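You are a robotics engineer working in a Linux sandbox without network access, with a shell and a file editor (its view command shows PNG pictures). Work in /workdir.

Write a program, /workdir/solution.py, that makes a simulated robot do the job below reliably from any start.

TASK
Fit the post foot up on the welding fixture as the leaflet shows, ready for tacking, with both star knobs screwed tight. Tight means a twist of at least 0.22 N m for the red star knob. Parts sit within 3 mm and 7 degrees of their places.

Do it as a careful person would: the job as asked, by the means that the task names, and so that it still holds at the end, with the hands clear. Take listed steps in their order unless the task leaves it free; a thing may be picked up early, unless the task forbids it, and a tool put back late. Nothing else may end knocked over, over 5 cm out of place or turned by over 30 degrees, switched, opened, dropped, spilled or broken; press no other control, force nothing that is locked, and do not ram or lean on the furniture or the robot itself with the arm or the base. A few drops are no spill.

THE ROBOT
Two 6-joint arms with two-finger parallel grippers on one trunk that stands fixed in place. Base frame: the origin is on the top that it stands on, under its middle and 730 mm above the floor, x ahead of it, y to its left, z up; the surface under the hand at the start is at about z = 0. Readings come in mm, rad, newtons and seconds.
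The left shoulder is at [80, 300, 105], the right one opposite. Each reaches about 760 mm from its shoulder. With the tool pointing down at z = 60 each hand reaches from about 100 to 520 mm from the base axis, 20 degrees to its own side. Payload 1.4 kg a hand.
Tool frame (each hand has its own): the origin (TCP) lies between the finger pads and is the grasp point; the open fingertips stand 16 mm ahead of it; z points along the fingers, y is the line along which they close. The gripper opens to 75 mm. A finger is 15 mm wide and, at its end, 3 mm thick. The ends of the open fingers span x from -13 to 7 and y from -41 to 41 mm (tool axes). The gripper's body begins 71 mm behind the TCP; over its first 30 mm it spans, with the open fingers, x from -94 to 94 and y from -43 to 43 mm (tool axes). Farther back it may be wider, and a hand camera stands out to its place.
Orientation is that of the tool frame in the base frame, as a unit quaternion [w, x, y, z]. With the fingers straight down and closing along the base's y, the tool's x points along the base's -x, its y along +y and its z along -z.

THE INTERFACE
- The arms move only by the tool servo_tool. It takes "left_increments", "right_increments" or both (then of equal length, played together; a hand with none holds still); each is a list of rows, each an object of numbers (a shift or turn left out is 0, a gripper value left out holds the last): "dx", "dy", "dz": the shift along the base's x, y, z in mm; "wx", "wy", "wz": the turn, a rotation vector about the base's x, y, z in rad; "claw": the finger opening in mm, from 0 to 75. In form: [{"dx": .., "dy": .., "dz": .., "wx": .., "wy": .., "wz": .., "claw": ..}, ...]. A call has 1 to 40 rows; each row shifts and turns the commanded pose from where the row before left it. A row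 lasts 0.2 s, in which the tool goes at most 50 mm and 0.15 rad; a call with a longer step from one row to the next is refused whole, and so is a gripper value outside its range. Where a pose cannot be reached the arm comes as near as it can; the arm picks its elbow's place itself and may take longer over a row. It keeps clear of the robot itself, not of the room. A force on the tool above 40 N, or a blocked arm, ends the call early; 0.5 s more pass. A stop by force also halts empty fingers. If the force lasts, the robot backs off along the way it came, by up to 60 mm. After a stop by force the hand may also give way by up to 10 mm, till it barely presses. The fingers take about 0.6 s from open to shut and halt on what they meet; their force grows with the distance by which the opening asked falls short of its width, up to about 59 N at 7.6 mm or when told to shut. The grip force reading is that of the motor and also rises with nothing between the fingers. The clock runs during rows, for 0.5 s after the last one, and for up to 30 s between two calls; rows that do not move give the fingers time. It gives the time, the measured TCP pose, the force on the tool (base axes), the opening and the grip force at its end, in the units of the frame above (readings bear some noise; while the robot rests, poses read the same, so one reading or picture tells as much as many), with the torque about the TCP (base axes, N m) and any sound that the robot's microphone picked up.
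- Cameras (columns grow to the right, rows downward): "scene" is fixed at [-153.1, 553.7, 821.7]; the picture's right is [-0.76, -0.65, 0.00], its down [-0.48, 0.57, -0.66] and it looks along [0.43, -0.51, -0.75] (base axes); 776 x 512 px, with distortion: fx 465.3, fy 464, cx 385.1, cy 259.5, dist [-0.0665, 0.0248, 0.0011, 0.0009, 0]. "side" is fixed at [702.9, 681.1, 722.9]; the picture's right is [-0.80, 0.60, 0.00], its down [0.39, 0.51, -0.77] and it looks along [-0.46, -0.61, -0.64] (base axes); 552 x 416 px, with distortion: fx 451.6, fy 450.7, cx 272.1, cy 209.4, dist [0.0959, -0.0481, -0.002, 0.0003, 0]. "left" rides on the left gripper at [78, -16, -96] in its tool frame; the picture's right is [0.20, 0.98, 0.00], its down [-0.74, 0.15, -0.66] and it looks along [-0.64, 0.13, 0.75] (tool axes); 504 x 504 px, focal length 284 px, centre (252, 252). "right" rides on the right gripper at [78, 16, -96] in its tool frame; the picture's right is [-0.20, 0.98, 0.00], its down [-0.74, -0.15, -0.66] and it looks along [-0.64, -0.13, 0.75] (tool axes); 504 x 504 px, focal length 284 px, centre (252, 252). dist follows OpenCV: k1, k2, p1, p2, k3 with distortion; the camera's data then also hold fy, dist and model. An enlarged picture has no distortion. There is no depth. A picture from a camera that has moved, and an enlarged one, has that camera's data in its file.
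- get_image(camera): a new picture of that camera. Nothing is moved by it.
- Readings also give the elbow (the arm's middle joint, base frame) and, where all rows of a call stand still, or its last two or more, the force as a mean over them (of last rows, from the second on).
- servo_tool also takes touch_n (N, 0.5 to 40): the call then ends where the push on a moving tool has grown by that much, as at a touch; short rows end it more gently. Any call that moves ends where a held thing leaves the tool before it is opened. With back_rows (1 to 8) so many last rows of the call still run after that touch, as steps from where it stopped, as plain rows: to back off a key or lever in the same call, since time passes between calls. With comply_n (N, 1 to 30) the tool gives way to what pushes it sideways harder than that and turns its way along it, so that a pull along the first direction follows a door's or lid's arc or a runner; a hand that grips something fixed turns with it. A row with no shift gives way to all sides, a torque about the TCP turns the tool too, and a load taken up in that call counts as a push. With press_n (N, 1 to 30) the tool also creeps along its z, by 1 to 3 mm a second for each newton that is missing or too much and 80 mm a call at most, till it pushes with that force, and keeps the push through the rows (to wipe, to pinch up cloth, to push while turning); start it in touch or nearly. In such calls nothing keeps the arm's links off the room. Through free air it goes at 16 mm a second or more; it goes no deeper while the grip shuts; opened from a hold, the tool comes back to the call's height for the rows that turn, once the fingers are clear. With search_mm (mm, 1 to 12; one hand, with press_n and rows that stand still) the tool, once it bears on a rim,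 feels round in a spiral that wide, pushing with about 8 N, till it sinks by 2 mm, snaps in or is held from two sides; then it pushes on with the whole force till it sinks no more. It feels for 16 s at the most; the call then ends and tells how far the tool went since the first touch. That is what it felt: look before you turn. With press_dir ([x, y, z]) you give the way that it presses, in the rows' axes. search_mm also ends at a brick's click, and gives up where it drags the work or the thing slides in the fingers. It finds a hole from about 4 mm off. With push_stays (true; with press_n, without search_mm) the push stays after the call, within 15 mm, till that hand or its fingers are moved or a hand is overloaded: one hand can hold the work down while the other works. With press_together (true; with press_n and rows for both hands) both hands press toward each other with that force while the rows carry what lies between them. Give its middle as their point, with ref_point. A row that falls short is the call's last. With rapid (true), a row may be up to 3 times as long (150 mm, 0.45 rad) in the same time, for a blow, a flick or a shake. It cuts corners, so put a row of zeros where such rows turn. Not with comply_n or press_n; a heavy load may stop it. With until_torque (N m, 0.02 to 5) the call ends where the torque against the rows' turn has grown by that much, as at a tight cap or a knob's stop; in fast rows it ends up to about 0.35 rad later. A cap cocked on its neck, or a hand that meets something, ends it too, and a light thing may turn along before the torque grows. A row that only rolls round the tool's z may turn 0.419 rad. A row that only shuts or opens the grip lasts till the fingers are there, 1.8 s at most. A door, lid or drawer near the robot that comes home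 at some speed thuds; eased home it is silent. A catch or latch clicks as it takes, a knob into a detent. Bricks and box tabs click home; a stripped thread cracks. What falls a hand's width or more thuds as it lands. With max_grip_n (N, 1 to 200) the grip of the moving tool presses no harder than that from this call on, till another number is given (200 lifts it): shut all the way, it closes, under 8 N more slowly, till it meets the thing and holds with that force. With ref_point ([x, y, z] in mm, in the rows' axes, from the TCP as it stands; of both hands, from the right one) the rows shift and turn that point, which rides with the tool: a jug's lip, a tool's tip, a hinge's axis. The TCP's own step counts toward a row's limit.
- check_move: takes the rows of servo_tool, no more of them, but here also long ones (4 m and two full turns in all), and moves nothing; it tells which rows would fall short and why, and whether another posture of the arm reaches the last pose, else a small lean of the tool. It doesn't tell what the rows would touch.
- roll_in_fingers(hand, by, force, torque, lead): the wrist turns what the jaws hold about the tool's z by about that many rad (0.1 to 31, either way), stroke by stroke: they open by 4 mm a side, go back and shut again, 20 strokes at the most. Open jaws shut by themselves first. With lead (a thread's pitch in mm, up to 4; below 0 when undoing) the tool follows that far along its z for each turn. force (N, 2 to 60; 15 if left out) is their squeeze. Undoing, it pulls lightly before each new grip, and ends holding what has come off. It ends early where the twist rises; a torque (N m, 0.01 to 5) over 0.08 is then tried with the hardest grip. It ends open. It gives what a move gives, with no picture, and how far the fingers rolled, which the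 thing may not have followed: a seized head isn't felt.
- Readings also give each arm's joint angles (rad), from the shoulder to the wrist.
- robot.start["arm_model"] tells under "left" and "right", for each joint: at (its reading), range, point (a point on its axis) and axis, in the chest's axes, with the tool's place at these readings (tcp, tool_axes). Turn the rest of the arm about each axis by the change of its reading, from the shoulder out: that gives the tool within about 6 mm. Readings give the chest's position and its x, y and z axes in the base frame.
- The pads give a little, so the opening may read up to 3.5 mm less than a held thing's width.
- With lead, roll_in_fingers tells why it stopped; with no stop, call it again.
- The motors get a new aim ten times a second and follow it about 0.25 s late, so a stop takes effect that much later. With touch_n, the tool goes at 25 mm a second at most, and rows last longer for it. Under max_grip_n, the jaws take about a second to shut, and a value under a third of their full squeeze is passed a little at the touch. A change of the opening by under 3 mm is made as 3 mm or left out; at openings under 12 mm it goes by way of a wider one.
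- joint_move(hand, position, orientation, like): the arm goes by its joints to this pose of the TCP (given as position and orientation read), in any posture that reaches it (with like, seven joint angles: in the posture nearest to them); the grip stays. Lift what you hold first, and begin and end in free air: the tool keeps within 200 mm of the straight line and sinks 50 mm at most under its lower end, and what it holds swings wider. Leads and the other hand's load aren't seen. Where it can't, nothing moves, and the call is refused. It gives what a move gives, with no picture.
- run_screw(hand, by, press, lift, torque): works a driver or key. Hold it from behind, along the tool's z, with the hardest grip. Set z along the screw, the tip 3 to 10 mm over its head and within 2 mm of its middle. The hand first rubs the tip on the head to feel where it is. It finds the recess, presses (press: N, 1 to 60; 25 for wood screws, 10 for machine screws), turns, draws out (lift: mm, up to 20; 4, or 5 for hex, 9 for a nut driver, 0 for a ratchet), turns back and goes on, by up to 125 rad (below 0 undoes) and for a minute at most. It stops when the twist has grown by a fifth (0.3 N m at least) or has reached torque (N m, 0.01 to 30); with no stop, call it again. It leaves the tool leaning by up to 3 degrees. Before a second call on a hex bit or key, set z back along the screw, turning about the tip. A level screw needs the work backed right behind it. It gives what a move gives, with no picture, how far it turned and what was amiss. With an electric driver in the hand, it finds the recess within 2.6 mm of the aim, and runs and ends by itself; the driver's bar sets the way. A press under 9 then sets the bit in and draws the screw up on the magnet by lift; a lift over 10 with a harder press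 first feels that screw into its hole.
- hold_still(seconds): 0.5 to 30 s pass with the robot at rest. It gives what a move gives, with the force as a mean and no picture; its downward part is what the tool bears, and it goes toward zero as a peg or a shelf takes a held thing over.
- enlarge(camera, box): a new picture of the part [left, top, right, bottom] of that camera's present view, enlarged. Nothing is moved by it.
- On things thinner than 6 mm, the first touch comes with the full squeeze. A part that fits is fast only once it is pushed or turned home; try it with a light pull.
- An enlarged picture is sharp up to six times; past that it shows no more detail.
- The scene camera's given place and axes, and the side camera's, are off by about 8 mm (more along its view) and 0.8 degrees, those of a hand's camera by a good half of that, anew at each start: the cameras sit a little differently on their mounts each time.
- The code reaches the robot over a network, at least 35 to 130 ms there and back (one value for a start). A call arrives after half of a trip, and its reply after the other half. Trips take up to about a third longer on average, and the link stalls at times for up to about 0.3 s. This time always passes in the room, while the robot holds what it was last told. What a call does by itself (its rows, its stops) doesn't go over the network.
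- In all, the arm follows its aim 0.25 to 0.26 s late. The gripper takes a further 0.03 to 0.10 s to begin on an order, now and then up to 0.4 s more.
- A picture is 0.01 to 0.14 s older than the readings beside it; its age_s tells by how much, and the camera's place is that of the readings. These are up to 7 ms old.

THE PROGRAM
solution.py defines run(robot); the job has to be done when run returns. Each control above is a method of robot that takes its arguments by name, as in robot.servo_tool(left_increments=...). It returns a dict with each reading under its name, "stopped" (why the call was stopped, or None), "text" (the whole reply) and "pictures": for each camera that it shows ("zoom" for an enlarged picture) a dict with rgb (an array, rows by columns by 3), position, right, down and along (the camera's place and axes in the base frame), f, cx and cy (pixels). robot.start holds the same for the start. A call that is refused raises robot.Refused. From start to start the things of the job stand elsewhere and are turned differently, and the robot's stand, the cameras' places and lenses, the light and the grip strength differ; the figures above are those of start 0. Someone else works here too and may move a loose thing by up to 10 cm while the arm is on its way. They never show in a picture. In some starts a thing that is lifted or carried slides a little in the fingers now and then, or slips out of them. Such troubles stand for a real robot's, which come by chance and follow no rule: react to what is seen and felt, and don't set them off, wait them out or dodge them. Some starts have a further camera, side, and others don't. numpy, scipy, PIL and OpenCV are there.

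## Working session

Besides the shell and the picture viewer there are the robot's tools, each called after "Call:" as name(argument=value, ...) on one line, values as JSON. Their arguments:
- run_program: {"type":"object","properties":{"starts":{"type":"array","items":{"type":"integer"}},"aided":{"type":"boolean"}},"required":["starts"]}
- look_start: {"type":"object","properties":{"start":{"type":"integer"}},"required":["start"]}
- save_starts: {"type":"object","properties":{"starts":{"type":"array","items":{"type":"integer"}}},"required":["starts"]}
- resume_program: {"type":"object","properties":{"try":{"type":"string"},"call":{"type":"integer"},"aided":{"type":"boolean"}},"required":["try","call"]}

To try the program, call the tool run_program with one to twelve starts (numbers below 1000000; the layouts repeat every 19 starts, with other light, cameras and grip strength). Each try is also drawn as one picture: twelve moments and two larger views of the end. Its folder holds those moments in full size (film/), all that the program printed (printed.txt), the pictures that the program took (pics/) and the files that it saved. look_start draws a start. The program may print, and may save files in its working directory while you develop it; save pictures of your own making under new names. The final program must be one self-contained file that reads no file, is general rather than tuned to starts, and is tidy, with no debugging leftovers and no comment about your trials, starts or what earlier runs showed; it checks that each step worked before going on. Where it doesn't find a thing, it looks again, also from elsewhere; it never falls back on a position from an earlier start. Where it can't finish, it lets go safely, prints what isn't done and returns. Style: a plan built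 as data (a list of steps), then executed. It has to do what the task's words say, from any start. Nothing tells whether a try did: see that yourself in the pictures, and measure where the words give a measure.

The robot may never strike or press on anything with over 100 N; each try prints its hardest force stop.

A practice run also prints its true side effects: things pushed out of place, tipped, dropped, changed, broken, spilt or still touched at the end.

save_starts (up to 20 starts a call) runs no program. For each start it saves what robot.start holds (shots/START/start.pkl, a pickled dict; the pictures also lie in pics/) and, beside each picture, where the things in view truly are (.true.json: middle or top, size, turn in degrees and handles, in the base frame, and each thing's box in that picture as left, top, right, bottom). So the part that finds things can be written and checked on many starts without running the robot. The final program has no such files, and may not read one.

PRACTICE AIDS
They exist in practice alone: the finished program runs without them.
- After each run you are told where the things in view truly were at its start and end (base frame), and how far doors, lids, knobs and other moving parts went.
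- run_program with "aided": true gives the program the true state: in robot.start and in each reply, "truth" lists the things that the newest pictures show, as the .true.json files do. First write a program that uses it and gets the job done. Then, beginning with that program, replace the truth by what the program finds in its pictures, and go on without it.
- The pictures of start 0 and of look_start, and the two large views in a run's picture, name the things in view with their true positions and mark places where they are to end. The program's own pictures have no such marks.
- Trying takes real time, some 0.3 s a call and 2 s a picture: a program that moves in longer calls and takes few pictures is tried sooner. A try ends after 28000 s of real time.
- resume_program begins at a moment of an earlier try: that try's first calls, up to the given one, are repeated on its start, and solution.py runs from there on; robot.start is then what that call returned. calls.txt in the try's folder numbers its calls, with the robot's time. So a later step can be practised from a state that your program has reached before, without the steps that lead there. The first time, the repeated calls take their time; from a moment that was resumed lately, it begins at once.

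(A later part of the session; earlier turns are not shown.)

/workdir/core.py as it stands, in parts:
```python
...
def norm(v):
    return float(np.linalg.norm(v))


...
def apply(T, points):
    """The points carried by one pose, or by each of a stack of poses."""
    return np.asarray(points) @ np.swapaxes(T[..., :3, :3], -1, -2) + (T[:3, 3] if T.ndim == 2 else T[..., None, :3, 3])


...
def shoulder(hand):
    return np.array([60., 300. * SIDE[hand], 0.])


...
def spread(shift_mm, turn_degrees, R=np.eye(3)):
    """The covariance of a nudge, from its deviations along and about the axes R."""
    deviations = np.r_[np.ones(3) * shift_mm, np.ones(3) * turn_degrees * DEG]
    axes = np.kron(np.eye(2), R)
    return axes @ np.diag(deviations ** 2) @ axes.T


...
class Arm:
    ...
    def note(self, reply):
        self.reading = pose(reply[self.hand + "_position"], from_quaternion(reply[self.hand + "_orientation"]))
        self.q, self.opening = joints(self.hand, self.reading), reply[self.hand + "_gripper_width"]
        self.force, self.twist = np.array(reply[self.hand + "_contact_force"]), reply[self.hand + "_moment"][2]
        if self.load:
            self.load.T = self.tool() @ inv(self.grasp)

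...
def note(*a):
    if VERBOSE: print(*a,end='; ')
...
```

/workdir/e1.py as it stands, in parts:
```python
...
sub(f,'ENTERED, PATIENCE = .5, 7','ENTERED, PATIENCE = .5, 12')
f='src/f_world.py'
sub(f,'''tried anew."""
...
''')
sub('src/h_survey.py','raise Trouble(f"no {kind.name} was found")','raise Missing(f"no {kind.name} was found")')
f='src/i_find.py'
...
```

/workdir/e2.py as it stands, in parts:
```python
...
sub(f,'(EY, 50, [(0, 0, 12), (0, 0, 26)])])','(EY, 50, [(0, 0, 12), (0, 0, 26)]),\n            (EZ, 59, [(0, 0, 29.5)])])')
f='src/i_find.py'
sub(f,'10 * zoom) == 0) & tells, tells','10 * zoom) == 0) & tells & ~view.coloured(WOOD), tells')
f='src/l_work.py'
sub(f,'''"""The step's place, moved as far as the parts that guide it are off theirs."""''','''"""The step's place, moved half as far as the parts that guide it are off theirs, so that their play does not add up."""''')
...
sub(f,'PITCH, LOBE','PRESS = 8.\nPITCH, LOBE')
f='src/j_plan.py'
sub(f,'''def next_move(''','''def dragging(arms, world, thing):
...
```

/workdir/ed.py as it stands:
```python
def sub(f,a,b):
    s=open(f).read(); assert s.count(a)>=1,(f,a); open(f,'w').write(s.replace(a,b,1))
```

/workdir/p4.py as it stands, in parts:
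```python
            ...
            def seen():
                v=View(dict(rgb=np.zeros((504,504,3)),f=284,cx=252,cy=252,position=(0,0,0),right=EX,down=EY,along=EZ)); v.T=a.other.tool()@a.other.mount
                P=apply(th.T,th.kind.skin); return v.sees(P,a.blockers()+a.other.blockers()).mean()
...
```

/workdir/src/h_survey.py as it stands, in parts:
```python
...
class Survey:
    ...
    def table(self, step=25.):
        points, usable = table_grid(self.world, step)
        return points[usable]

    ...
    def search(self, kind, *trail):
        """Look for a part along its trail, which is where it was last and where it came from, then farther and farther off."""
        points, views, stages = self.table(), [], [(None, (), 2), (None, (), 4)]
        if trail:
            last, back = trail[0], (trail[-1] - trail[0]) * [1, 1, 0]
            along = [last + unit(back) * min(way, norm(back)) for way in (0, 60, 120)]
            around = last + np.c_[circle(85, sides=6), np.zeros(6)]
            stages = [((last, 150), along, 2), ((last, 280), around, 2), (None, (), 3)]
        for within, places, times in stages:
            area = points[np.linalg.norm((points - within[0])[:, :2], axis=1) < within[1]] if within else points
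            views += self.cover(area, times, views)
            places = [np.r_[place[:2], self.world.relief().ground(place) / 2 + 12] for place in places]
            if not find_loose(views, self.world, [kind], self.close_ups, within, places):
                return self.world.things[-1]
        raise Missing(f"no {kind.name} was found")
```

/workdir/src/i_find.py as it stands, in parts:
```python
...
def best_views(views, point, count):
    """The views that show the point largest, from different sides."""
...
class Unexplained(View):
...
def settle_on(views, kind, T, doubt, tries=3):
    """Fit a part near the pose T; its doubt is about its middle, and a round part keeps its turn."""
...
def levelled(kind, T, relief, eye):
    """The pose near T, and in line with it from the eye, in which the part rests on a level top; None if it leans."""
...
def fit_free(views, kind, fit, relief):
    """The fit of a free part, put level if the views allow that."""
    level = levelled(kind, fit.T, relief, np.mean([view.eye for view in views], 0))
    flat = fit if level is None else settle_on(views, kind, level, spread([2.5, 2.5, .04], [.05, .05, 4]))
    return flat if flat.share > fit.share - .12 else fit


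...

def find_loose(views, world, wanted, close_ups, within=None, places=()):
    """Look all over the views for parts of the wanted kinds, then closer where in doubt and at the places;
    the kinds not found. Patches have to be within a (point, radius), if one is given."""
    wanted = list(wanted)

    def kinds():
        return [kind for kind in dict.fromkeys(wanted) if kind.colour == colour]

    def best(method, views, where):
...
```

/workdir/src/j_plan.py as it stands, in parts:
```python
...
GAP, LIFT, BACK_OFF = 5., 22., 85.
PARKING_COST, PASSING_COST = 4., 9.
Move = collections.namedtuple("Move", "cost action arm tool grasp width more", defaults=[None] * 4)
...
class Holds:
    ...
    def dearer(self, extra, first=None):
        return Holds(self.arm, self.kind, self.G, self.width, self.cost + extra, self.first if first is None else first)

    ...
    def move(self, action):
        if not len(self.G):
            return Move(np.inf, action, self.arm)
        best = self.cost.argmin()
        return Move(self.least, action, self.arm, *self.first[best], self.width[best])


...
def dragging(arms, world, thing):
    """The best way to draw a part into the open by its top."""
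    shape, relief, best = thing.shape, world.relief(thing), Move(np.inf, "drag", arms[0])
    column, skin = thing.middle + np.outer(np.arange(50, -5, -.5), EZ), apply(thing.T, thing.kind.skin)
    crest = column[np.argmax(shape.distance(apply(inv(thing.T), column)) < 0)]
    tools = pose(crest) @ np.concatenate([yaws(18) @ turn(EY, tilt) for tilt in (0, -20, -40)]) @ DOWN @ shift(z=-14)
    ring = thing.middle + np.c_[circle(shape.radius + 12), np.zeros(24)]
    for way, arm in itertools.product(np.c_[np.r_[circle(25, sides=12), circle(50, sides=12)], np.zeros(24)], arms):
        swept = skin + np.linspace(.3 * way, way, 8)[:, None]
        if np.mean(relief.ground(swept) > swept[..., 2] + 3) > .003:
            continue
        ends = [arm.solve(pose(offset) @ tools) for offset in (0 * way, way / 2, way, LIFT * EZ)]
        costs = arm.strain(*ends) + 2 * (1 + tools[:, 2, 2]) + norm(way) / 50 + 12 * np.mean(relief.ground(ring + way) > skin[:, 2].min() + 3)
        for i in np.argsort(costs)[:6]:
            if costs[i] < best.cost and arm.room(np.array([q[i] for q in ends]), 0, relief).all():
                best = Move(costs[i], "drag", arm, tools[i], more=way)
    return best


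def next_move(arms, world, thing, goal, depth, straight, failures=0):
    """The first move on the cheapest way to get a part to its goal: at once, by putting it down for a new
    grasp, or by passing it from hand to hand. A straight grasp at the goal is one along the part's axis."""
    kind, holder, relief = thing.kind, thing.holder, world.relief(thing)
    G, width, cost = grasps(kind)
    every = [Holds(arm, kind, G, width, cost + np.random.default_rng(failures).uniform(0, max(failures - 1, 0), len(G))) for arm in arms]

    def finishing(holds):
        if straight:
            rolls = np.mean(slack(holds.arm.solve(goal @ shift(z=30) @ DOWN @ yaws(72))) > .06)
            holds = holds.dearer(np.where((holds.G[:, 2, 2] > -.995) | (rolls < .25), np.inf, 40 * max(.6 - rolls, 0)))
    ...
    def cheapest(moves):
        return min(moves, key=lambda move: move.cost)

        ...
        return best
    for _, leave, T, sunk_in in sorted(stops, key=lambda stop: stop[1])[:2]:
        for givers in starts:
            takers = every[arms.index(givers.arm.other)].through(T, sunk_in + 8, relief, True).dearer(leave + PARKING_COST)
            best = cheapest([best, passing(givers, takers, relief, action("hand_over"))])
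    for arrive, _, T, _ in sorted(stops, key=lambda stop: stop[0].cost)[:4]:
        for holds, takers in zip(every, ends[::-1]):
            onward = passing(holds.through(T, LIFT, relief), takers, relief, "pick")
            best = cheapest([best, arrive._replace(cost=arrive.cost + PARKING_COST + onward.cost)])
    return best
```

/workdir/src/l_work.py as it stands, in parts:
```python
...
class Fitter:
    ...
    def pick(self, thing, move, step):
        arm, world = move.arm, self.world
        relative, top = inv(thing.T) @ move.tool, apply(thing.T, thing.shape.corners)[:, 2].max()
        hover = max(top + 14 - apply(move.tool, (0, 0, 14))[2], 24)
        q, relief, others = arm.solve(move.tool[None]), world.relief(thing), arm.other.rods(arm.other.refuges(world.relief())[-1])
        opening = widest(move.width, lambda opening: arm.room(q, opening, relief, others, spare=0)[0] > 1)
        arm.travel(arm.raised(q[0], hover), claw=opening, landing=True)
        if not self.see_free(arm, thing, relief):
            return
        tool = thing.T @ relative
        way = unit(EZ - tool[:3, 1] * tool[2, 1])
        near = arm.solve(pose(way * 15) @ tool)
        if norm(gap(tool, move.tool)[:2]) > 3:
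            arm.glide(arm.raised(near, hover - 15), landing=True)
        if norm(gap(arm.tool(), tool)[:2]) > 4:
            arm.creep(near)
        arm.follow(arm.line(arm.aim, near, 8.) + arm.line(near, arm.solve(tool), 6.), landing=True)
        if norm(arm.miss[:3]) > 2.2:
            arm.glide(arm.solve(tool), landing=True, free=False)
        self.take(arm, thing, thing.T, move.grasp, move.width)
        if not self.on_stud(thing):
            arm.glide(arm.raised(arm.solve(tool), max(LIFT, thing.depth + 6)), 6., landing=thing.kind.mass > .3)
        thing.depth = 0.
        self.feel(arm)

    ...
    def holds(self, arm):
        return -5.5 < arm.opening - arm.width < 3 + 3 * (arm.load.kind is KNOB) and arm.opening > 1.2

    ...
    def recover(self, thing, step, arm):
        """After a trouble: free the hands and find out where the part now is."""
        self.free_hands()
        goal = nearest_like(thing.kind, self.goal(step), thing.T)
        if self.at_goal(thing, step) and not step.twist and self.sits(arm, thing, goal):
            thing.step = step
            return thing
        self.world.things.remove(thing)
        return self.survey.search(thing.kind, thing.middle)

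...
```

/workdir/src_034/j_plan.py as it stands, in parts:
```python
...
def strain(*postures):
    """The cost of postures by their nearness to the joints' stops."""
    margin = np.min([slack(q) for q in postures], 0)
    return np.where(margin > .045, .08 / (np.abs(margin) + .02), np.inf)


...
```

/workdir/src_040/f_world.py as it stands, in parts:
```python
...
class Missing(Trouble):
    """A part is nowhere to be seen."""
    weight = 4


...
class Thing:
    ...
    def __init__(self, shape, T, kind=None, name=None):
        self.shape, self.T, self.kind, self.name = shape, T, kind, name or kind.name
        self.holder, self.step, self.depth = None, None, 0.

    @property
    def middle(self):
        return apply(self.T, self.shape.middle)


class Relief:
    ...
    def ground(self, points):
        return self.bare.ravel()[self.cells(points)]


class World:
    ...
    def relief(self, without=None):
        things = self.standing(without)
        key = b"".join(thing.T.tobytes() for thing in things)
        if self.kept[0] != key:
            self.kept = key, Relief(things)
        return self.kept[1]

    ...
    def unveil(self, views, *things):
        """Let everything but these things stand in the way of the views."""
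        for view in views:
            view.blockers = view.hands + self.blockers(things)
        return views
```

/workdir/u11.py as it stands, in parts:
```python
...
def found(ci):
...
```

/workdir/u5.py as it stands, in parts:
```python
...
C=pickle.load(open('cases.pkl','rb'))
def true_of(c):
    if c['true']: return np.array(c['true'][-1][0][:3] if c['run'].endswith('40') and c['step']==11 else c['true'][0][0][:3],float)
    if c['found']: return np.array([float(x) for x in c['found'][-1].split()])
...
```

```bash
cd /workdir && cat src/g_arm.py
```

```text
# ---------------------------------------------------------------- the arms

GRIP = 40
FOOT = (38, 102, 67)  # half depth, half width and height of the room round an arm's foot that no hand may enter
FELL_SHORT = "fell short of its aim"
ROW_KEYS = ("dx", "dy", "dz", "wx", "wy", "wz")
ERROR_SPREAD = np.r_[[6.] * 3, [1.5 * DEG] * 3, [2 * DEG] * 3, [3 * DEG, 5 * DEG], [4.] * 3, [.4 * DEG] * 3]


@functools.lru_cache(None)
def hand_points(hand, opening):
    """Points all over the hand, and how many margins each has to keep."""
    fingers = fingers_shape(opening, 5.)
    tips = fingers.corners[fingers.corners[:, 2] > 0]
    camera = apply(MOUNTS[hand], list(itertools.product((-13, 13), (-13, 13), (-24, 1))))
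    bracket = np.linspace((4, 0, -108), apply(MOUNTS[hand], (0, 0, -18)), 5)
    belly = list(itertools.product((-76, -56, -36, -16), (-24, 0, 24), (-66,)))
    points = np.r_[tips, fingers.samples[:, :3], body_shape(opening).samples[:, :3], belly, camera, bracket]
    points = points[(points[:, 2] > -125) | (points[:, 2] < -190)]
    return points, np.where(points[:, 2] < -25, 2, 1)


@functools.lru_cache(None)
def hand_hull(hand, opening):
    """The hand's outermost points, those of its camera, and some between them."""
    points = hand_points(hand, opening)[0]
    return np.r_[points[ConvexHull(points).vertices], points[points[:, 0] > 60], points[::11]]


class Arm:
    """One arm. Angles are those of the motors; poses are true ones, by the errors that calibration has found."""

    def __init__(self, robot, hand, world):
        self.robot, self.hand, self.world, self.other = robot, hand, world, None
        self.load = self.grasp = self.meant = self.width = None
        self.set_errors(np.zeros(len(ERROR_SPREAD)))
        self.note(robot.start)
        self.command = self.reading
        self.barred = []
        self.home = joints(hand, pose(shoulder(hand)) @ turn(EZ, 8 * SIDE[hand]) @ shift(190, 0, 190) @ turn(EY, -20) @ DOWN)

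    def set_errors(self, errors):
        """The errors are a nudge of the arm's foot, offsets of five joints, and a nudge of the camera."""
        foot = pose(shoulder(self.hand))
        self.errors, self.base = errors, nudge(foot, errors[:6]) @ inv(foot)
        self.offsets, self.mount = np.r_[0, errors[6:11]], nudge(MOUNTS[self.hand], errors[11:])

    def note(self, reply):
        self.reading = pose(reply[self.hand + "_position"], from_quaternion(reply[self.hand + "_orientation"]))
        self.q, self.opening = joints(self.hand, self.reading), reply[self.hand + "_gripper_width"]
        self.force, self.twist = np.array(reply[self.hand + "_contact_force"]), reply[self.hand + "_moment"][2]
        if self.load:
            self.load.T = self.tool() @ inv(self.grasp)

    def tool(self, q=None):
        return self.base @ forward(self.hand, (self.q if q is None else q) + self.offsets)

    def solve(self, T):
        return joints(self.hand, inv(self.base) @ T) - self.offsets

    def camera_jacobian(self, q):
        """The camera's pose, and its nudge for each of the errors."""
        T, points, axes = chain(self.hand, q + self.offsets)
        T = self.base @ T
        camera = T @ self.mount
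        points = np.r_[[apply(self.base, shoulder(self.hand))] * 3, apply(self.base, points[1:]), [camera[:3, 3]] * 3]
        axes = np.r_[np.eye(3), axes[1:] @ self.base[:3, :3].T, T[:3, :3].T]
        turns = np.c_[cross(axes, camera[:3, 3] - points), axes]
        return camera, np.r_[np.eye(3, 6), turns[:8], np.c_[T[:3, :3].T, np.zeros((3, 3))], turns[8:]].T

    def rods(self, q=None):
        """The foot, upper arm, forearm and wrist, and the hand lengthwise and across."""
        T, p, _ = chain(self.hand, self.q if q is None else q)
        p = apply(self.base, np.concatenate([p[..., :5, :], apply(T, [(0, 0, -25), (-70, 0, -85), (70, 0, -100)])], -2))
        return [Rod(p[..., i, :], p[..., i + 1, :], radius) for i, radius in ((0, 49), (1, 36), (2, 44), (3, 40), (4, 50), (6, 45))]

    def blockers(self, margin=2.):
        T, opening = self.tool(), round(self.opening)
        return [(fingers_shape(opening), T, margin), (body_shape(opening), T, margin)] + [
            (rod, SAME, margin + 5) for rod in self.rods()[:3]]

    def clearance(self, q, opening, others, extra=None):
        """For each of a stack of postures, by how much the arm keeps clear of itself and the feet, and of the other arm's rods."""
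        hull, rods = hand_hull(self.hand, round(opening)), self.rods(q)
        true = apply(self.tool(q), hull if extra is None else np.r_[hull, extra[::len(extra) // 20 + 1]])
        both = np.concatenate([true, apply(self.base @ forward(self.hand, q), hull)], 1)
        links = np.concatenate([np.linspace(rod.a, rod.b, 4, axis=1)[:, 1:] for rod in rods[1:4]], 1)
        apart = [np.minimum(rod.distance(true).min(1), rod.distance(links).min(1) - 40) - margin
                 for rod, margin in zip(others, (12, 40, 40, 35, 40, 40))]
        feet = (np.abs(np.abs(both) - shoulder("left")) - FOOT).max(2).min(1)
        return np.min([rod.distance(both).min(1) for rod in rods[:2]] + [feet], 0), np.min(apart, 0)

    def room(self, q, opening, relief, others=None, extra=None, spare=8):
        """For each of a stack of postures, the margins that the arm keeps: 0 is too few, 3 is all.
        The other arm is at home unless its rods are given."""
        points, needed = hand_points(self.hand, round(opening))
        if extra is not None:
            points, needed = np.r_[points, extra], np.r_[needed, np.ones(len(extra), int)]
        kept = relief.room(apply(self.tool(q).astype(np.float32), points.astype(np.float32)))
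        near = np.minimum(*self.clearance(q, opening, others or self.other.rods(self.other.home), extra))
        links = np.concatenate([np.linspace(rod.a, rod.b, 5, axis=1)[:, 1:] for rod in self.rods(q)[1:4]], 1)
        clear = (kept >= needed).all(1) & (links[..., 2] > relief.height(links, 1 + (spare > 0)) + 35).all(1)
        return np.minimum(kept.min(1), np.digitize(near - spare, (0, 6, 12))) * clear

    def strain(self, *postures):
        """The cost of postures by their nearness to the joints' stops and to where the arm could not get."""
        margin = np.min([slack(q) for q in postures], 0)
        barred = np.any([np.abs(q - bar).max(-1) < .25 for q in postures for bar in self.barred], 0)
        return np.where(margin > .045, .08 / (np.abs(margin) + .02) + 8 * barred, np.inf)

    def refuges(self, relief):
        """The home posture, and those farther to the arm's own side for which there is room."""
        q = self.home + np.outer([0, 35, 70], [SIDE[self.hand] * DEG, 0, 0, 0, 0, 0])
        return list(q[:1 + int(np.cumprod(self.room(q[1:], 75, relief) == 3).sum())])

    # -------- moving

    def call(self, control, **arguments):
        try:
            reply = getattr(self.robot, control)(**arguments)
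        except self.robot.Refused as refusal:
            raise Trouble(f"{control} was refused: {refusal}")
        self.note(reply)
        self.other.note(reply)
        return reply

    def send(self, path, claw=None, **options):
        """Play a row for each posture of the path; why it was stopped, if it was."""
        if not np.isfinite(path).all():
            raise Blocked(self, self.aim, "cannot reach a pose")
        rows = []
        for target in forward(self.hand, np.array(path)):
            d = gap(self.command, target)
            count = int(max(norm(d[:3]) / 48, norm(d[3:]) / .145) / (3 if options.get("rapid") else 1)) + 1
            step = np.r_[(d[:3] / count).round(1), (d[3:] / count).round(3)]
            for _ in range(count):
                rows.append(dict(zip(ROW_KEYS, step.tolist())))
                self.command = nudge(self.command, step)
        if claw is not None:
            rows[min(len(rows) - 1, 4)]["claw"] = float(np.clip(claw, 0, 75))
        for first in range(0, len(rows), 40):
            reply = self.call("servo_tool", **{self.hand + "_increments": rows[first:first + 40]}, **options)
            stopped = reply["stopped"] or "out of reach" in reply["text"] and FELL_SHORT
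            if stopped or first + 40 >= len(rows) and norm(gap(self.command, self.reading)[:3]) > 40:
                note("SHORT", [l[:60] for l in reply["text"].split("\n") if "row" in l and not stopped])
                self.command = self.reading
                return stopped or FELL_SHORT

    @property
    def aim(self):
        return joints(self.hand, self.command)

    def line(self, start, end, step=12.):
        """Postures along the straight line between two postures, without the first."""
        A = self.tool(start)
        d = gap(A, self.tool(end))
        count = int(max(norm(d[:3]), norm(d[3:]) * 200) / step) + 1
        path = self.solve(np.array([nudge(A, d * (i + 1) / count) for i in range(count)]))
        return list(np.where(slack(path)[:, None] > 0, path, np.linspace(start, end, count + 1)[1:]))

    def friction(self, q):
        """The angles by which friction holds the joints back from their aims."""
        reach = norm(forward(self.hand, q)[:2, 3] - shoulder(self.hand)[:2]) * (1 + .7 * (self.load.kind.mass if self.load else 0))
        return (np.array([5.5, 8, 11, 9, 15, 14.5]) + reach * np.array([0, .036, .022, .014, 0, 0])) / 1000

    def shake(self, q, swings=7):
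        """A dying swing round a posture, from just over the joints' friction to under it."""
        swing = self.friction(q) * [1, 1, -1, 1, 1, 1]
        return [q + swing * size * (-1) ** i for i, size in enumerate(np.linspace(1.25, .55, swings)) for _ in range(2)] + [q]

    def dip(self, high, low):
        """Rise to one posture and sink to a lower one, each joint pushed past its friction; the miss."""
        push = self.friction(high) * np.where(low < high - .004, -1, 1)
        self.follow([high - 1.4 * push] * 3 + list(np.linspace(high, low, 4)[1:] + push))
        return gap(forward(self.hand, low), self.reading)

    def ahead(self, path):
        """The path from its second posture on, with each joint's aim ahead by its friction."""
        return list(path + .8 * self.friction(path[0]) * np.tanh(np.gradient(path, axis=0) / .002))[1:]

    def creep(self, q):
        """Land at a posture, keeping closely to the straight line there."""
        self.follow(self.ahead(np.array([self.aim] + self.line(self.aim, q, 4.))) + [q], landing=True)

    def trace(self, tools, **options):
        """Take the hand closely through poses; why it was stopped, if it was."""
        return self.send(self.ahead(self.solve(np.array(tools))), **options)

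    def roll(self, centre, start, end, pace=7, lead=0., **options):
        """Turn the hand about the z of the pose centre from one angle to another, by pace degrees a row."""
        angles = np.linspace(start, end, int(abs(end - start) / pace) + 3)
        return self.trace([centre @ shift(z=lead * (angle - start) / 360) @ turn(EZ, angle) for angle in angles], **options)

    def sweep(self, centre, opening):
        """The least and the greatest angle to which the hand is free to roll about the z of the pose centre."""
        ends, relief = [], self.world.relief()
        others = self.other.rods(self.other.refuges(relief)[-1])
        for side in (-1, 1):
            q = self.solve(centre @ np.array([turn(EZ, side * angle) for angle in range(5, 250, 5)]))
            free = slack(q) > .06
            free[free] = self.room(q[free], opening, relief, others) > 0 if free.any() else []
            ends.append(5 * side * int(np.argmin(np.r_[free, False])))
        return ends

    def allow_for(self, miss):
        """Take it that the arm will miss its next aims by as much."""
        self.command = nudge(self.command, miss)

    def glide(self, q, step=12., claw=None, landing=False, free=True):
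        """Go straight to a posture."""
        if not slack(q) > -.02:
            raise Blocked(self, self.aim, "cannot reach a pose")
        self.follow(self.line(self.aim, q, step), claw, landing, free)

    def follow(self, path, claw=None, landing=False, free=True):
        """A landing ends in a dying shake that frees the joints from their friction.
        What a free hand is then still off is its sag, for which later moves allow."""
        stopped = self.send(path + self.shake(path[-1]) if landing else path, claw)
        if stopped == FELL_SHORT:
            raise Blocked(self, path[-1], stopped)
        if stopped:
            raise Trouble(f"the {self.hand} arm was {stopped}")
        if landing:
            self.miss = gap(self.command, self.reading)
            self.allow_for(self.miss * free * (1 if norm(self.miss[:3]) > 2.5 else .5))

    def set_claw(self, opening):
        """Work the fingers alone; 0 shuts them on what is between them."""
        self.call("servo_tool", **{self.hand + "_increments": [{"claw": float(min(opening, 75))}, {}]}, max_grip_n=GRIP)

    def settle(self, q, within=1.2, step=12., claw=None):
        for _ in range(4):
            self.glide(q, step, claw, landing=True)
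            if norm(self.miss[:3]) < within and norm(self.miss[3:]) < .01 * within:
                return

    def raised(self, q, height):
        """The posture up to that much straight above q; where the reach ends, the shoulder lifts the rest."""
        T = self.tool(q)
        for share in (1, .75, .5, .25, 0):
            above = self.solve(shift(z=height * share) @ T) if share else q.copy()
            if slack(above) > .02 and above[2] > min(q[2] - .1, .8) or not share:
                above[1] -= height * (1 - share) / max(norm(T[:2, 3] - shoulder(self.hand)[:2]), 150)
                return above

    def route(self, start, goal, opening, tight):
        """A path up, across and down that clears all known things, if there is one.
        A tight one may come as near to the arms as its ends are."""
        relief, others = self.world.relief(), self.other.rods()
        held = apply(inv(self.grasp), self.load.shape.corners) if self.load else None
        spare = min(np.min(self.clearance(np.array([start, goal]), opening, others, held)), 0) - 3 if tight else 6
        points = hand_points(self.hand, round(opening))[0]
        points = points if held is None else np.r_[points, held]
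        for up, down in sorted(itertools.product((0, 25, 50, 85, 130, 190), repeat=2), key=sum):
            a, b = self.raised(start, up), self.raised(goal, down)
            dense = np.linspace(a, b, int(np.abs(b - a).max() / .02) + 2)
            placed = apply(self.tool(dense), points)
            travelled = np.linalg.norm(placed[:, 0] - placed[0, 0], axis=1)
            to_go = np.linalg.norm(placed[:, 0] - placed[-1, 0], axis=1)
            needed = np.minimum(np.minimum(travelled, to_go) * .4, 16)
            above = (placed[..., 2] - np.maximum(relief.height(placed), self.world.unseen)).min(1)
            if (above > needed).all() and slack(dense).min() > min(slack(start), slack(goal), 0) - .01 and self.room(dense, opening, relief, others, held, spare).all():
                break
        else:
            return None
        pace = .1 if self.load else .14
        count = int(1.4 * max(np.abs(b - a).max(), np.abs(b - a)[3:].sum() / 1.5) / pace) + 2
        across = [a + (b - a) * (1 - math.cos(math.pi * (i + 1) / count)) / 2 for i in range(count)]
        return (self.line(start, a, 20.) + [a] if up else []) + across + ([b] + self.line(b, goal, 15.) if down else [])

    def go(self, q, claw=None, landing=False):
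        """Go to a posture by a clear path, if need be by way of the home posture."""
        drawn_in = [np.r_[yaw, self.home[1:]] for yaw in (self.aim[0], q[0])]
        for tight, stops in itertools.product((False, True), ([q], [self.home, q], drawn_in + [q])):
            legs = [self.route(a, b, claw or self.opening, tight) for a, b in zip([self.aim] + stops, stops)]
            if all(legs):
                return self.follow(sum(legs, []), claw, landing)
        raise Blocked(self, q, "has no clear path")

    def travel(self, q, claw=None, landing=False):
        """Go to a posture; the other arm draws back as far as is needed."""
        if not slack(q) > -.02:
            raise Blocked(self, self.aim, "cannot reach a pose")
        for spare in (25, 90):
            with contextlib.suppress(Blocked):
                self.other.make_way(np.r_[np.linspace(self.raised(self.aim, 60), self.raised(q, 60), 12)[2:], [q]], spare)
                return self.go(q, claw, landing)
        self.go(q, claw, landing)

    def make_way(self, way, spare=25):
        """Draw back, unless the hand is loaded, until the other arm has so much to spare in the postures of its way."""
        places = [self.aim] + self.refuges(self.world.relief()) * (not self.load)
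        best = np.argmax([min(self.other.clearance(way, 75, self.rods(q))[1].min(), spare) for q in places])
        if np.abs(places[best] - self.aim).max() > .1:
            self.go(places[best], claw=75)

    def withdraw(self):
        if np.abs(self.aim - self.home)[1:].max() > .1 or (self.aim - self.home)[0] * SIDE[self.hand] < -.1:
            self.travel(self.home, claw=None if self.load else 75)

    # -------- looking

    def watch(self, points):
        """Go where the camera shows these points past the other hand, unless it does so already."""
        point, screens = points.mean(0), self.other.blockers(0.)
        turns = np.array(list(itertools.product(np.array([-20, 0, 25, 50]) * SIDE[self.hand], [0], [0], range(-30, 11, 10),
                                                range(-60, 61, 10), range(-110, 111, 10))))
        q = np.r_[[self.aim], self.home + turns * DEG]
        tools = self.tool(q)
        sight = unit(apply(np.linalg.inv(tools @ self.mount), [point])[:, 0])
        cost = np.linalg.norm(sight - unit([0, -.42, 1]), axis=1) + np.abs(q - self.home) @ [.06, .1, .1, .11, .17, .03]
        cost += np.maximum(210 - np.linalg.norm(tools[:, :2, 3] - point[:2], axis=1), 0) / 120 + 9 * (slack(q) < .1)
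        cost[0] -= .2
        best = np.argsort(cost)[:400]
        q, cost, others = q[best], cost[best], self.other.rods()
        cost += np.maximum(40 - self.clearance(q, 75, others)[1], 0) / 30 + 9 * (self.room(q, 75, self.world.relief(), others) < 3)
        best = np.argsort(cost)[:100]
        for i in best:
            eye = (self.tool(q[i]) @ self.mount)[:3, 3]
            cost[i] += np.any([shape.hides(apply(inv(T), points), apply(inv(T), eye)) for shape, T, _ in screens], 0).mean()
        best = q[best[cost[best].argmin()]]
        if np.abs(best - self.aim).max() > .01:
            with contextlib.suppress(Blocked):
                self.go(best, claw=75)

    def look(self, point=None, span=None):
        """A picture from this hand; given a point, enlarged to show a span of so many millimetres round it."""
        camera = self.tool() @ self.mount
        local = apply(inv(camera), point) if point is not None else None
        half = 252 if local is None else int(np.clip(142 * span / max(local[2], 1), 45, 252))
        if half > 235:
            reply = self.robot.get_image(camera=self.hand)
        else:
            u, v = np.clip(local[:2] / local[2] * 284 + 252, half, 504 - half).astype(int).tolist()
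            reply = self.robot.enlarge(camera=self.hand, box=[u - half, v - half, u + half, v + half])
        view = View(next(iter(reply["pictures"].values())))
        view.arm, view.q, view.opening, view.T = self, self.q, self.opening, camera
        view.other_q, view.other_opening = self.other.q, self.other.opening
        view.hands = view.blockers = self.blockers() + self.other.blockers(3.)
        return view
```

```bash
cd /workdir && cat devlog.py dev.py && cat u11.py && cat u5.py | head -60
```

```text
import pickle
NOTES=open('notes.txt','w'); KEPT=[]
def note(*a): print(*a,end='; ',file=NOTES,flush=True)
def fmt(d): return '['+' '.join(f'{x:.1f}' for x in np.r_[d[:3],np.degrees(d[3:])])+']'
def keep(views,items,**more):
    for v in views:
        im=(255*(v.rgb/255.)**.7).astype(np.uint8)
        for shape,T in items:
            o=Outline(v,[(shape,SAME)],T,5000)
            if len(o.points):
                uv,n,l=o.project(T); off,w=v.peaks(uv,n,2); hit=(w*np.exp(-.5*(off/1.2)**2)).max(1)
                for p,h in zip(uv,hit): cv2.circle(im,tuple(int(x) for x in np.round(p*16)),12,(0,255,0) if h>.4 else (255,0,255),-1,cv2.LINE_AA,4)
        cv2.imwrite(f'fit{len(KEPT):03d}.jpg',im[:,:,::-1]); note(f'#{len(KEPT)}')
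        KEPT.append(dict(more,steps=[t.step and PLAN.index(t.step) for t in v.arm.world.things],F=v.arm.world.fixture,raw=cv2.imwrite(f'raw{len(KEPT):03d}.png',v.rgb),f=v.f,c=v.centre,T=v.T,hand=v.arm.hand,q=v.q,oq=v.other_q,op=v.opening,oop=v.other_opening,
             things=[(t.name,t.T,t.holder and t.holder.hand) for t in v.arm.world.things],item=[(next((t.name for t in v.arm.world.things if t.shape is s),None),T) for s,T in items],errors=(v.arm.errors,v.arm.other.errors)))
class Logger:
    def __init__(s,robot):
        s.clock=0; s._r=robot; s.start=robot.start; s.Refused=robot.Refused; s.log=[('start',{},{k:v for k,v in robot.start.items() if k!='pictures'})]
    def __getattr__(s,n):
        f=getattr(s._r,n)
        def g(**k):
            r=f(**k); s.log.append((n,k,{a:b for a,b in r.items() if a!='pictures'}))
            s.clock=r.get('clock',s.clock)
            if r.get('stopped'): note('STOP',r['stopped'])
            return r
        return g
    def save(s):
        pickle.dump(s.log,open('log.pkl','wb')); pickle.dump(KEPT,open('kept.pkl','wb'))
np.set_printoptions(linewidth=200,suppress=True)

import time,os,traceback
SKIP=()
KINDS={k.name:k for k in (BAR,POST,PIN,SOLE,STRAP,KNOB,GUSSET,CHEEK,WEB,CROWN,PIPE)}
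def restore014(world,arms,s):
    run=f'/workdir/runs/014_start{s}'; D=pickle.load(open(run+'/survey.pkl','rb'))
    for a,e in zip(arms,D['errors']): a.set_errors(e)
    world.set_fixture(D['F'])
    for n,T in pickle.load(open(run+'/found.pkl','rb')):
        t=world.add(LEAFLET,T,name=n) if n=='leaflet' else world.add(KINDS[n].shape,T,KINDS[n])
        if t.kind in (CHEEK,WEB,GUSSET): t.depth=12.
    world.unseen=60
def snapshot(world,arms):
    return dict(F=world.fixture,unseen=world.unseen,arms=[(a.errors,a.command,None) for a in arms],
      things=[(t.name,t.T,t.depth,t.step and PLAN.index(t.step)) for t in world.things if t.kind or t.name=='leaflet'])
def restore(world,arms,S):
    world.set_fixture(S['F']); world.unseen=S['unseen']
    for a,(e,c,r) in zip(arms,S['arms']): a.set_errors(e); a.command=c
    for n,T,d,s in S['things']:
        t=world.add(LEAFLET,T,name=n) if n=='leaflet' else world.add(KINDS[n].shape,T,KINDS[n])
        t.depth=d; t.step=None if s is None else PLAN[s]
def save_views(V,name):
    pickle.dump([dict(png=cv2.imencode('.png',v.rgb)[1],f=v.f,c=v.centre,T=v.T,hand=v.arm.hand,q=v.q,oq=v.other_q,op=v.opening,oop=v.other_opening) for v in V],open(name,'wb'))
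class Keeper(list):
    def clear(s):
        if s: save_views(s,'views.pkl'); note('\nviews',len(s))
        del s[:]
import sys
DROPS=(); PDROP=.6; ARMED=[False]; RNG=[None]
_call=Arm.call
def _inject(self,control,**k):
    key=self.hand+'_increments'
    if ARMED[0] and self.load and key in k and sys._getframe(3).f_code.co_name=='go' and len(k[key])>6:
        ARMED[0]=False; n=int(RNG[0].integers(3,min(len(k[key])-1,22))); rows=[dict(r) for r in k[key][:n+2]]; rows[n-1]['claw']=float(min(self.width+10,75))
        reply=_call(self,control,**{key:rows}); note('INJECT',n,len(k[key]),self.load.middle.round())
        return dict(reply,stopped='INJ')
    return _call(self,control,**k)
Arm.call=_inject
def run(robot):
    RNG[0]=np.random.default_rng(int(abs(sum(robot.start['left_position'])+3*sum(robot.start['right_position']))*100))
    robot=Logger(robot); world=World(); arms=[Arm(robot,h,world) for h in SIDE]; arms[0].other,arms[1].other=arms[1],arms[0]
    survey=Survey(arms,world); fitter=Fitter(arms,world,survey); CK={}; base=0; first=0
    try:
        if RESUME and RESUME[0].startswith('014'): restore014(world,arms,int(RESUME[0].split('start')[1])); base=RESUME[1]
        elif RESUME:
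            base,S=pickle.load(open(f'/workdir/runs/{RESUME[0]}/ckpt.pkl','rb'))[RESUME[1]]; first=RESUME[1]; restore(world,arms,S)
        else:
            survey.views=Keeper()
            try: survey.explore()
            finally: survey.views.clear()
            note('\nsurvey',len(survey.views),round(time.process_time()))
        for i,step in list(enumerate(PLAN))[first:UPTO]:
            if i in SKIP: continue
            CK[i]=(base+len(robot.log)-1,snapshot(world,arms)); pickle.dump(CK,open('ckpt.pkl','wb'))
            note(f'\n@{i} call {CK[i][0]} t {robot.clock:.0f} cpu {time.process_time():.0f}')
            ARMED[0]=i in DROPS and RNG[0].random()<PDROP
            try: fitter.carry_out(step); robot.save()
            except Exception as t:
                note('\nFAILED',i,t if isinstance(t,Trouble) else traceback.format_exc()[-700:]); print('FAILED',i,t); robot.save()
                try: fitter.free_hands()
                except Trouble as t: print('free',t); break
                if not DROPS or i in (4,5,6,13,14,15,16,17): break
        CK[UPTO]=(base+len(robot.log)-1,snapshot(world,arms)); pickle.dump(CK,open('ckpt.pkl','wb'))
        note(f'\n@{UPTO} call {CK[UPTO][0]} t {robot.clock:.0f}')
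        for arm in arms: arm.withdraw()
    except Trouble as t: print('TROUBLE',t)
    except Exception: print(traceback.format_exc()[-900:])
    finally: robot.save()
# find + plan for the dropped cases
from u5 import *
import os
cv2.setNumThreads(1)
def found(ci):
    fn=f'/tmp/case{ci}.pkl'; S=setup(ci,3)
    if not S or len(S[0])<2: return None
    V,w,kind,p=S
    if os.path.exists(fn): T,merit=pickle.load(open(fn,'rb'))
    else:
        f=examine([Unexplained(v,w) for v in V],kind,p+[12,-10,0],w); merit=f.merit
        vs=best_views(w.unveil(V),apply(f.T,kind.shape.middle),1)
        T=fit_free(vs,kind,settle_on(vs,kind,f.T,spread(1.5,2)),w.relief()).T; pickle.dump((T,merit),open(fn,'wb'))
    for t in w.things:
        if t.kind in (CHEEK,WEB,GUSSET) and not t.step: t.depth=12.
    t=w.add(kind.shape,T,kind); t.depth=min(max(w.relief(t).ground(t.middle)-apply(T,kind.skin)[:,2].min(),0),56)
    arms=[V[0].arm,V[0].arm.other]; arms.sort(key=lambda a:a.hand); w.unseen=60
    for a in arms: a.world=w; a.q=a.home; a.command=forward(a.hand,a.home)
    return V,w,arms,t,merit
if __name__=='__main__':
  for ci in eval(sys.argv[1]):
    if true_of(C[ci]) is None: continue
    R=found(ci)
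    if not R: continue
    V,w,arms,t,merit=R; step=PLAN[C[ci]['step']]; f=Fitter(arms,w,None); out=[]
    for fails in (0,1):
        m=next_move(arms,w,t,f.goal(step),step.depth,False,fails); out.append(f'{m.arm.hand[0]}{m.cost:.1f} w{m.width}')
        if np.isfinite(m.cost): break
    else:
        d=dragging(arms,w,t); out.append(f'drag {d.cost:.1f} {d.more}')
    print(ci,t.name[:5],'merit %.2f'%merit,'normal z %.2f'%abs(t.T[2,2 if t.kind in (SOLE,CROWN) else 0]),'z %.0f depth %.0f'%(t.middle[2],t.depth),*out,flush=True)
from t3 import *
import copy,time,sys,core
C=pickle.load(open('cases.pkl','rb'))
def true_of(c):
    if c['true']: return np.array(c['true'][-1][0][:3] if c['run'].endswith('40') and c['step']==11 else c['true'][0][0][:3],float)
    if c['found']: return np.array([float(x) for x in c['found'][-1].split()])
def setup(ci,n=4):
    c=C[ci]; p=true_of(c); K=pickle.load(open(f"runs/{c['run']}/kept.pkl",'rb'))
    ids=[]
    for i in c['ids']:
        e=K[i]; loc=apply(inv(e['T']),p); uv=loc[:2]/loc[2]*e['f']+e['c']
        if loc[2]>0 and (np.abs(uv-252)<215).all() and all(norm(K[j]['T'][:3,3]-e['T'][:3,3])>60 for j in ids): ids.append(i)
    ids=ids[:n]
    if not ids: return None
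    V=kept(c['run'],ids); w=world_of(K[ids[0]]); kind=KINDS[c['kind']]
    if w.things[-1].kind is kind and norm(w.things[-1].middle-p)<16: w.things.pop()
    return V,w,kind,p
def bearings(view,world):
    F=world.fixture; A=lever(F[:3,3]-view.eye)
    fit=locate(world.unveil([view],*world.cell[:2]),LANDMARKS[:2],F,A@spread(1.2,.3)@A.T)
    if fit.share>.4: view.T=F@inv(fit.T)@view.T
    return fit
class Muted(View):
    def __init__(self,view,world):
        self.__dict__.update(view.__dict__)
        self.blockers=view.hands
        outline=Outline(self,[(t.shape,t.T) for t in world.things],SAME,9999)
        known=np.zeros(self.rgb.shape[:2],np.uint8)
        known[tuple(outline.project(SAME)[0].round().astype(int).T[::-1])]=1
        scale=self.f/norm(self.eye-self.on_level(self.centre,20.))
        screens=view.hands+[(t.shape,t.T,6.) for t in world.things if not t.kind and t not in world.cell[:2]]
        open_=(grown(known,1.5+1.3*scale)==0)&~self.hidden(screens)
        self.kept=[g*open_[...,None] for g in view.slopes()]
    def slopes(self): return self.kept
if __name__=='__main__':
    ims=[]
    for ci in eval(sys.argv[1]):
        S=setup(ci)
        if not S: print(ci,'none'); continue
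        V,w,kind,p=S; sh=[round(bearings(v,w).share,2) for v in V]; print(ci,kind.name,p,len(V),sh)
        for v in V[:2]:
            m=Muted(v,w); g=np.linalg.norm(m.grain(1.),axis=2); im=(255*(v.rgb/255.)**.7*.7).astype(np.uint8); im[...,1]=np.clip(im[...,1]+g*200,0,255)
            cv2.circle(im,tuple(int(x) for x in v.pixels(p)),4,(255,0,0),-1); ims.append(cv2.resize(im,(380,380),interpolation=cv2.INTER_AREA))
    sheet(ims,4)
```

```bash
cd /workdir && cp -r src src_041 && cat > e41.py <<'EOF'
from ed import sub
sub('src/f_world.py','''    """A part is nowhere to be seen."""
    weight = 4''','''    """A part is nowhere to be seen."""
    weight = 6''')
sub('src/f_world.py','''        self.holder, self.step, self.depth = None, None, 0.
''','''        self.holder, self.step, self.depth, self.origin = None, None, 0., self.middle
''')
sub('src/l_work.py','''        tool = thing.T @ relative
        way =''','''        tool, thing.origin = thing.T @ relative, thing.middle
        way =''')
sub('src/l_work.py','''return self.survey.search(thing.kind, thing.middle)''','''return self.survey.search(thing.kind, thing.middle, thing.origin)''')
sub('src/h_survey.py','''        points, views, stages = self.table(), [], [(None, (), 2), (None, (), 4)]
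''','''        world, points, views, stages = self.world, self.table(), [], [(None, (), 2), (None, (), 4)]
        known, others = list(world.things), []
''')
sub('src/h_survey.py','''            places = [np.r_[place[:2], self.world.relief().ground(place) / 2 + 12] for place in places]
            if not find_loose(views, self.world, [kind], self.close_ups, within, places):
                return self.world.things[-1]
''','''            places = [np.r_[place[:2], world.relief().ground(place) / 2 + 12] for place in places]
            others += forget_moved(views, world, *within) if within and within[1] < 200 else []
            others = find_loose(views, world, [kind] + others, self.close_ups, within, places)
            for thing in world.things:
                if thing.kind is kind and thing not in known:
                    return thing
            others.remove(kind)
''')
sub('src/i_find.py','''def find_loose(views''','''def forget_moved(views, world, point, radius):
    """Forget the free parts near the point that the views no longer show in their places; their kinds."""
    moved = []
    for thing in world.things:
        if thing.kind and not thing.step and norm((thing.middle - point)[:2]) < radius:
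            near = best_views(world.unveil(views, thing), thing.middle, 4)
            share = settle_on(near, thing.kind, thing.T, spread(1.5, 2)).share if len(near) > 1 else 1
            note("still", thing.name, round(share, 2))
            moved += [thing] * (share < .3)
    world.things = [thing for thing in world.things if thing not in moved]
    return [thing.kind for thing in moved]


def find_loose(views''')
sub('src/j_plan.py','''        costs = arm.strain(*ends) + 2 * (1 + tools[:, 2, 2]) + norm(way) / 50 + 12 * np.mean(relief.ground(ring + way) > skin[:, 2].min() + 3)
''','''        costs = arm.strain(*ends) + 2 * (1 + tools[:, 2, 2]) + norm(way) / 50 + 12 * np.mean(relief.ground(ring + way) > skin[:, 2].min() + 3)
        costs += max(abs(norm((crest + way - shoulder(arm.hand))[:2]) - 290) - 80, 0) / 20
''')
sub('src/j_plan.py','''            best = cheapest([best, arrive._replace(cost=arrive.cost + PARKING_COST + onward.cost)])
    return best
''','''            best = cheapest([best, arrive._replace(cost=arrive.cost + PARKING_COST + onward.cost)])
    return best if holder else cheapest([best] + [holds.dearer(SHIFTING_COST).move("pick") for holds in starts])
''')
sub('src/j_plan.py','''PARKING_COST, PASSING_COST = 4., 9.''','''PARKING_COST, PASSING_COST, SHIFTING_COST = 4., 9., 80.''')
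sub('src/j_plan.py','''    grasp, or by passing it from hand to hand. A straight grasp at the goal is one along the part's axis."""''','''    grasp, or by passing it from hand to hand; failing all these, it is only picked up, to be laid down in the open.
    A straight grasp at the goal is one along the part's axis."""''')
EOF
python3 e41.py && python3 build.py z && cat > u12.py <<'EOF'
from u11 import *
for ci in eval(sys.argv[1]):
    V,w,arms,t,merit=found(ci); rel=w.relief(t)
    print(ci,t.name,t.middle.round(1),'true',true_of(C[ci]),'up',t.T[2,:3].round(2),'lowest',apply(t.T,t.kind.shape.corners)[:,2].min().round(1),'ground',rel.ground(t.middle),'skin grounds',np.unique(rel.ground(apply(t.T,t.kind.skin)).round(),return_counts=True), 'lev',levelled(t.kind,t.T,rel,V[0].eye) is not None,'depth',t.depth)
EOF
python3 u12.py "[0,5,24,31]"
```

```text
0 sole plate [406.6 -61.1  15.4] true [407. -61.  15.] up [ 0.49 -0.    0.87] lowest -0.4 ground 84.993645 skin grounds (array([ 0., 24., 85.], dtype=float32), array([228,  49,   2])) lev False depth 56
5 gusset plate [ 289.5 -225.    18. ] true [ 295. -229.   21.] up [-1.   -0.03  0.03] lowest 14.7 ground 18.0 skin grounds (array([ 0., 18.], dtype=float32), array([21, 53])) lev True depth 3.3448023813489662
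24 gusset plate [ 374.5 -296.4    2.5] true [ 370. -300.    3.] up [ 1. -0.  0.] lowest -0.0 ground 0.0 skin grounds (array([ 0., 18.], dtype=float32), array([70,  4])) lev True depth 0.0050671526361711905
31 gusset plate [ 373.1 -223.3   16.5] true [ 365. -230.   19.] up [-0.1  -0.53  0.84] lowest -3.1 ground 0.0 skin grounds (array([ 0., 18.], dtype=float32), array([66,  8])) lev False depth 3.105861100688621
```

```bash
cd /workdir && cat > u12.py <<'EOF'
from u11 import *
for ci in eval(sys.argv[1]):
    V,w,arms,t,merit=found(ci); rel=w.relief(t); w.things.remove(t)
    for v in w.unveil(V):
        f=settle_on([v],t.kind,t.T,spread(1.5,2)); L=levelled(t.kind,f.T,rel,v.eye)
        fl=settle_on([v],t.kind,L,spread([2.5, 2.5, .04], [.05, .05, 4])) if L is not None else f
        print(ci,round(f.share,2),round(f.length),apply(f.T,t.shape.middle).round(1),round(fl.share,2),round(fl.length),apply(fl.T,t.shape.middle).round(1))
EOF
python3 u12.py "[5,24]"; python3 u11.py "[5,24,31]"
```

```text
5 0.74 348 [ 290.1 -226.1   19.2] 0.7 360 [ 289.3 -226.1   20.5]
5 0.84 455 [ 289.8 -225.8   15.5] 0.61 355 [ 289.6 -228.3   20.5]
5 0.69 363 [ 290.  -228.2   20. ] 0.7 376 [ 289.8 -227.9   20.5]
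24 0.79 331 [ 375.9 -296.2    0.5] 0.72 308 [ 374.6 -296.3    2.5]
24 0.73 549 [ 375.  -296.4    2.3] 0.7 515 [ 375.  -296.2    2.5]
5 gusse merit 0.73 normal z 1.00 z 18 depth 3 linf wNone linf wNone drag inf None
24 gusse merit 0.74 normal z 1.00 z 2 depth 0 linf wNone linf wNone drag 4.7 [17.67766953 17.67766953  0.        ]
31 gusse merit 0.63 normal z 0.10 z 16 depth 3 r80.9 w5
```

```bash
cd /workdir && cat > e42.py <<'EOF'
from ed import sub
sub('src/i_find.py','''    """The fit of a free part, put level if the views allow that."""''','''    """The fit of a free part, put level if the views allow that; the more readily if it seems sunk into its support."""''')
sub('src/i_find.py','''    return flat if flat.share > fit.share - .12 else fit''','''    sunk = apply(flat.T - fit.T, kind.shape.middle)[2] > 2
    return flat if flat.share > fit.share - (.3 if sunk else .12) else fit''')
EOF
python3 e42.py && python3 build.py z && grep -n "def apply" -A8 src/a_math.py && rm -f /tmp/case5.pkl && python3 u11.py "[5]"; grep -n "note(\|keep(\|fmt(" src/*.py | grep -v "self.note\|other.note\|def note"
```

```text
62:def apply(T, points):
63-    """The points carried by one pose, or by each of a stack of poses."""
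64-    return np.asarray(points) @ np.swapaxes(T[..., :3, :3], -1, -2) + (T[:3, 3] if T.ndim == 2 else T[..., None, :3, 3])
65-
66-
67-def nudge(T, d):
68-    """T shifted by d[:3] and turned by d[3:] about its own origin, in the outer frame's axes."""
69-    return pose(T[:3, 3] + d[:3], rot(d[3:]) @ T[:3, :3])
70-
5 gusse merit 0.73 normal z 1.00 z 20 depth 0 r16.3 w28
src/g_arm.py:147:                note("SHORT", [l[:60] for l in reply["text"].split("\n") if "row" in l and not stopped])
src/i_find.py:49:    note("bear", round(fit.share, 2), round(fit.length))
src/i_find.py:279:            note("still", thing.name, round(share, 2))
src/i_find.py:302:        note("found", kind.name, thing.middle.round(), thing.T[2, 2].round(2))
src/i_find.py:310:            note("closer", "all", kind.name, centre.round(), round(fit.share, 2), round(fit.merit, 2))
src/i_find.py:313:            keep(closer, [(kind.shape, fit.T)], patch=centre[None])
src/i_find.py:325:            note("patch", len(patch), patch.mean(0).round(), kind.name.split()[-1], round(fit.merit, 2))
src/l_work.py:54:        note("narrow/wide", round(fit.share, 2), round(wide.share, 2))
src/l_work.py:57:        note("load", round(fit.share, 2), round(fit.length), fmt(gap(inv(arm.grasp), inv(tool) @ fit.T)))
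src/l_work.py:58:        keep(views, [(thing.shape, fit.T)])
src/l_work.py:79:        note("seen", round(fit.share, 2), round(fit.length), fmt(gap(thing.T, T)), *(["OTHER", round(fits[0].share, 2)] * (fit is not fits[0])))
src/l_work.py:80:        keep([view], [(thing.shape, T)])
src/l_work.py:100:        note("grip", round(arm.opening - width, 1), fmt(off))
src/l_work.py:159:            note("dip", spot, touch.round(1), landed()[2].round(1))
src/l_work.py:172:            note("down", round((inv(drift) @ arm.load.T)[2, 3] - goal[2, 3], 1), arm.force)
src/l_work.py:234:        note("sits", round(fit.share, 2), round(fit.length), fmt(off))
src/l_work.py:235:        keep(views, [(thing.shape, fit.T)])
src/l_work.py:239:            note("PEGS UP")
src/l_work.py:255:        note("pull", round(arm.tool()[2, 3] - centre[2, 3], 1))
src/l_work.py:266:        note("sweep", first, last)
src/l_work.py:293:            note(f"{turned:.0f}:{arm.twist}/{arm.opening:.0f}", *([(arm.tool()[:3, 3] - here[:3, 3]).round()] if not small_steps else []))
src/l_work.py:312:        note("dragged", arm.force, (arm.tool()[:3, 3] - move.tool[:3, 3] - move.more).round(1))
src/l_work.py:324:            note("other", round(fit.share, 2), fmt(gap(thing.T, fit.T)))
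src/l_work.py:325:            keep([view], [(thing.shape, fit.T)])
src/l_work.py:329:                note("at", fmt(gap(seen @ grasp, taker.tool())))
src/l_work.py:421:                note("\n" + move.action, thing.name, move.arm.hand, round(move.cost, 1))
src/l_work.py:425:                note("\nTROUBLE", trouble if isinstance(trouble, Trouble) else __import__("traceback").format_exc()[-500:])
```

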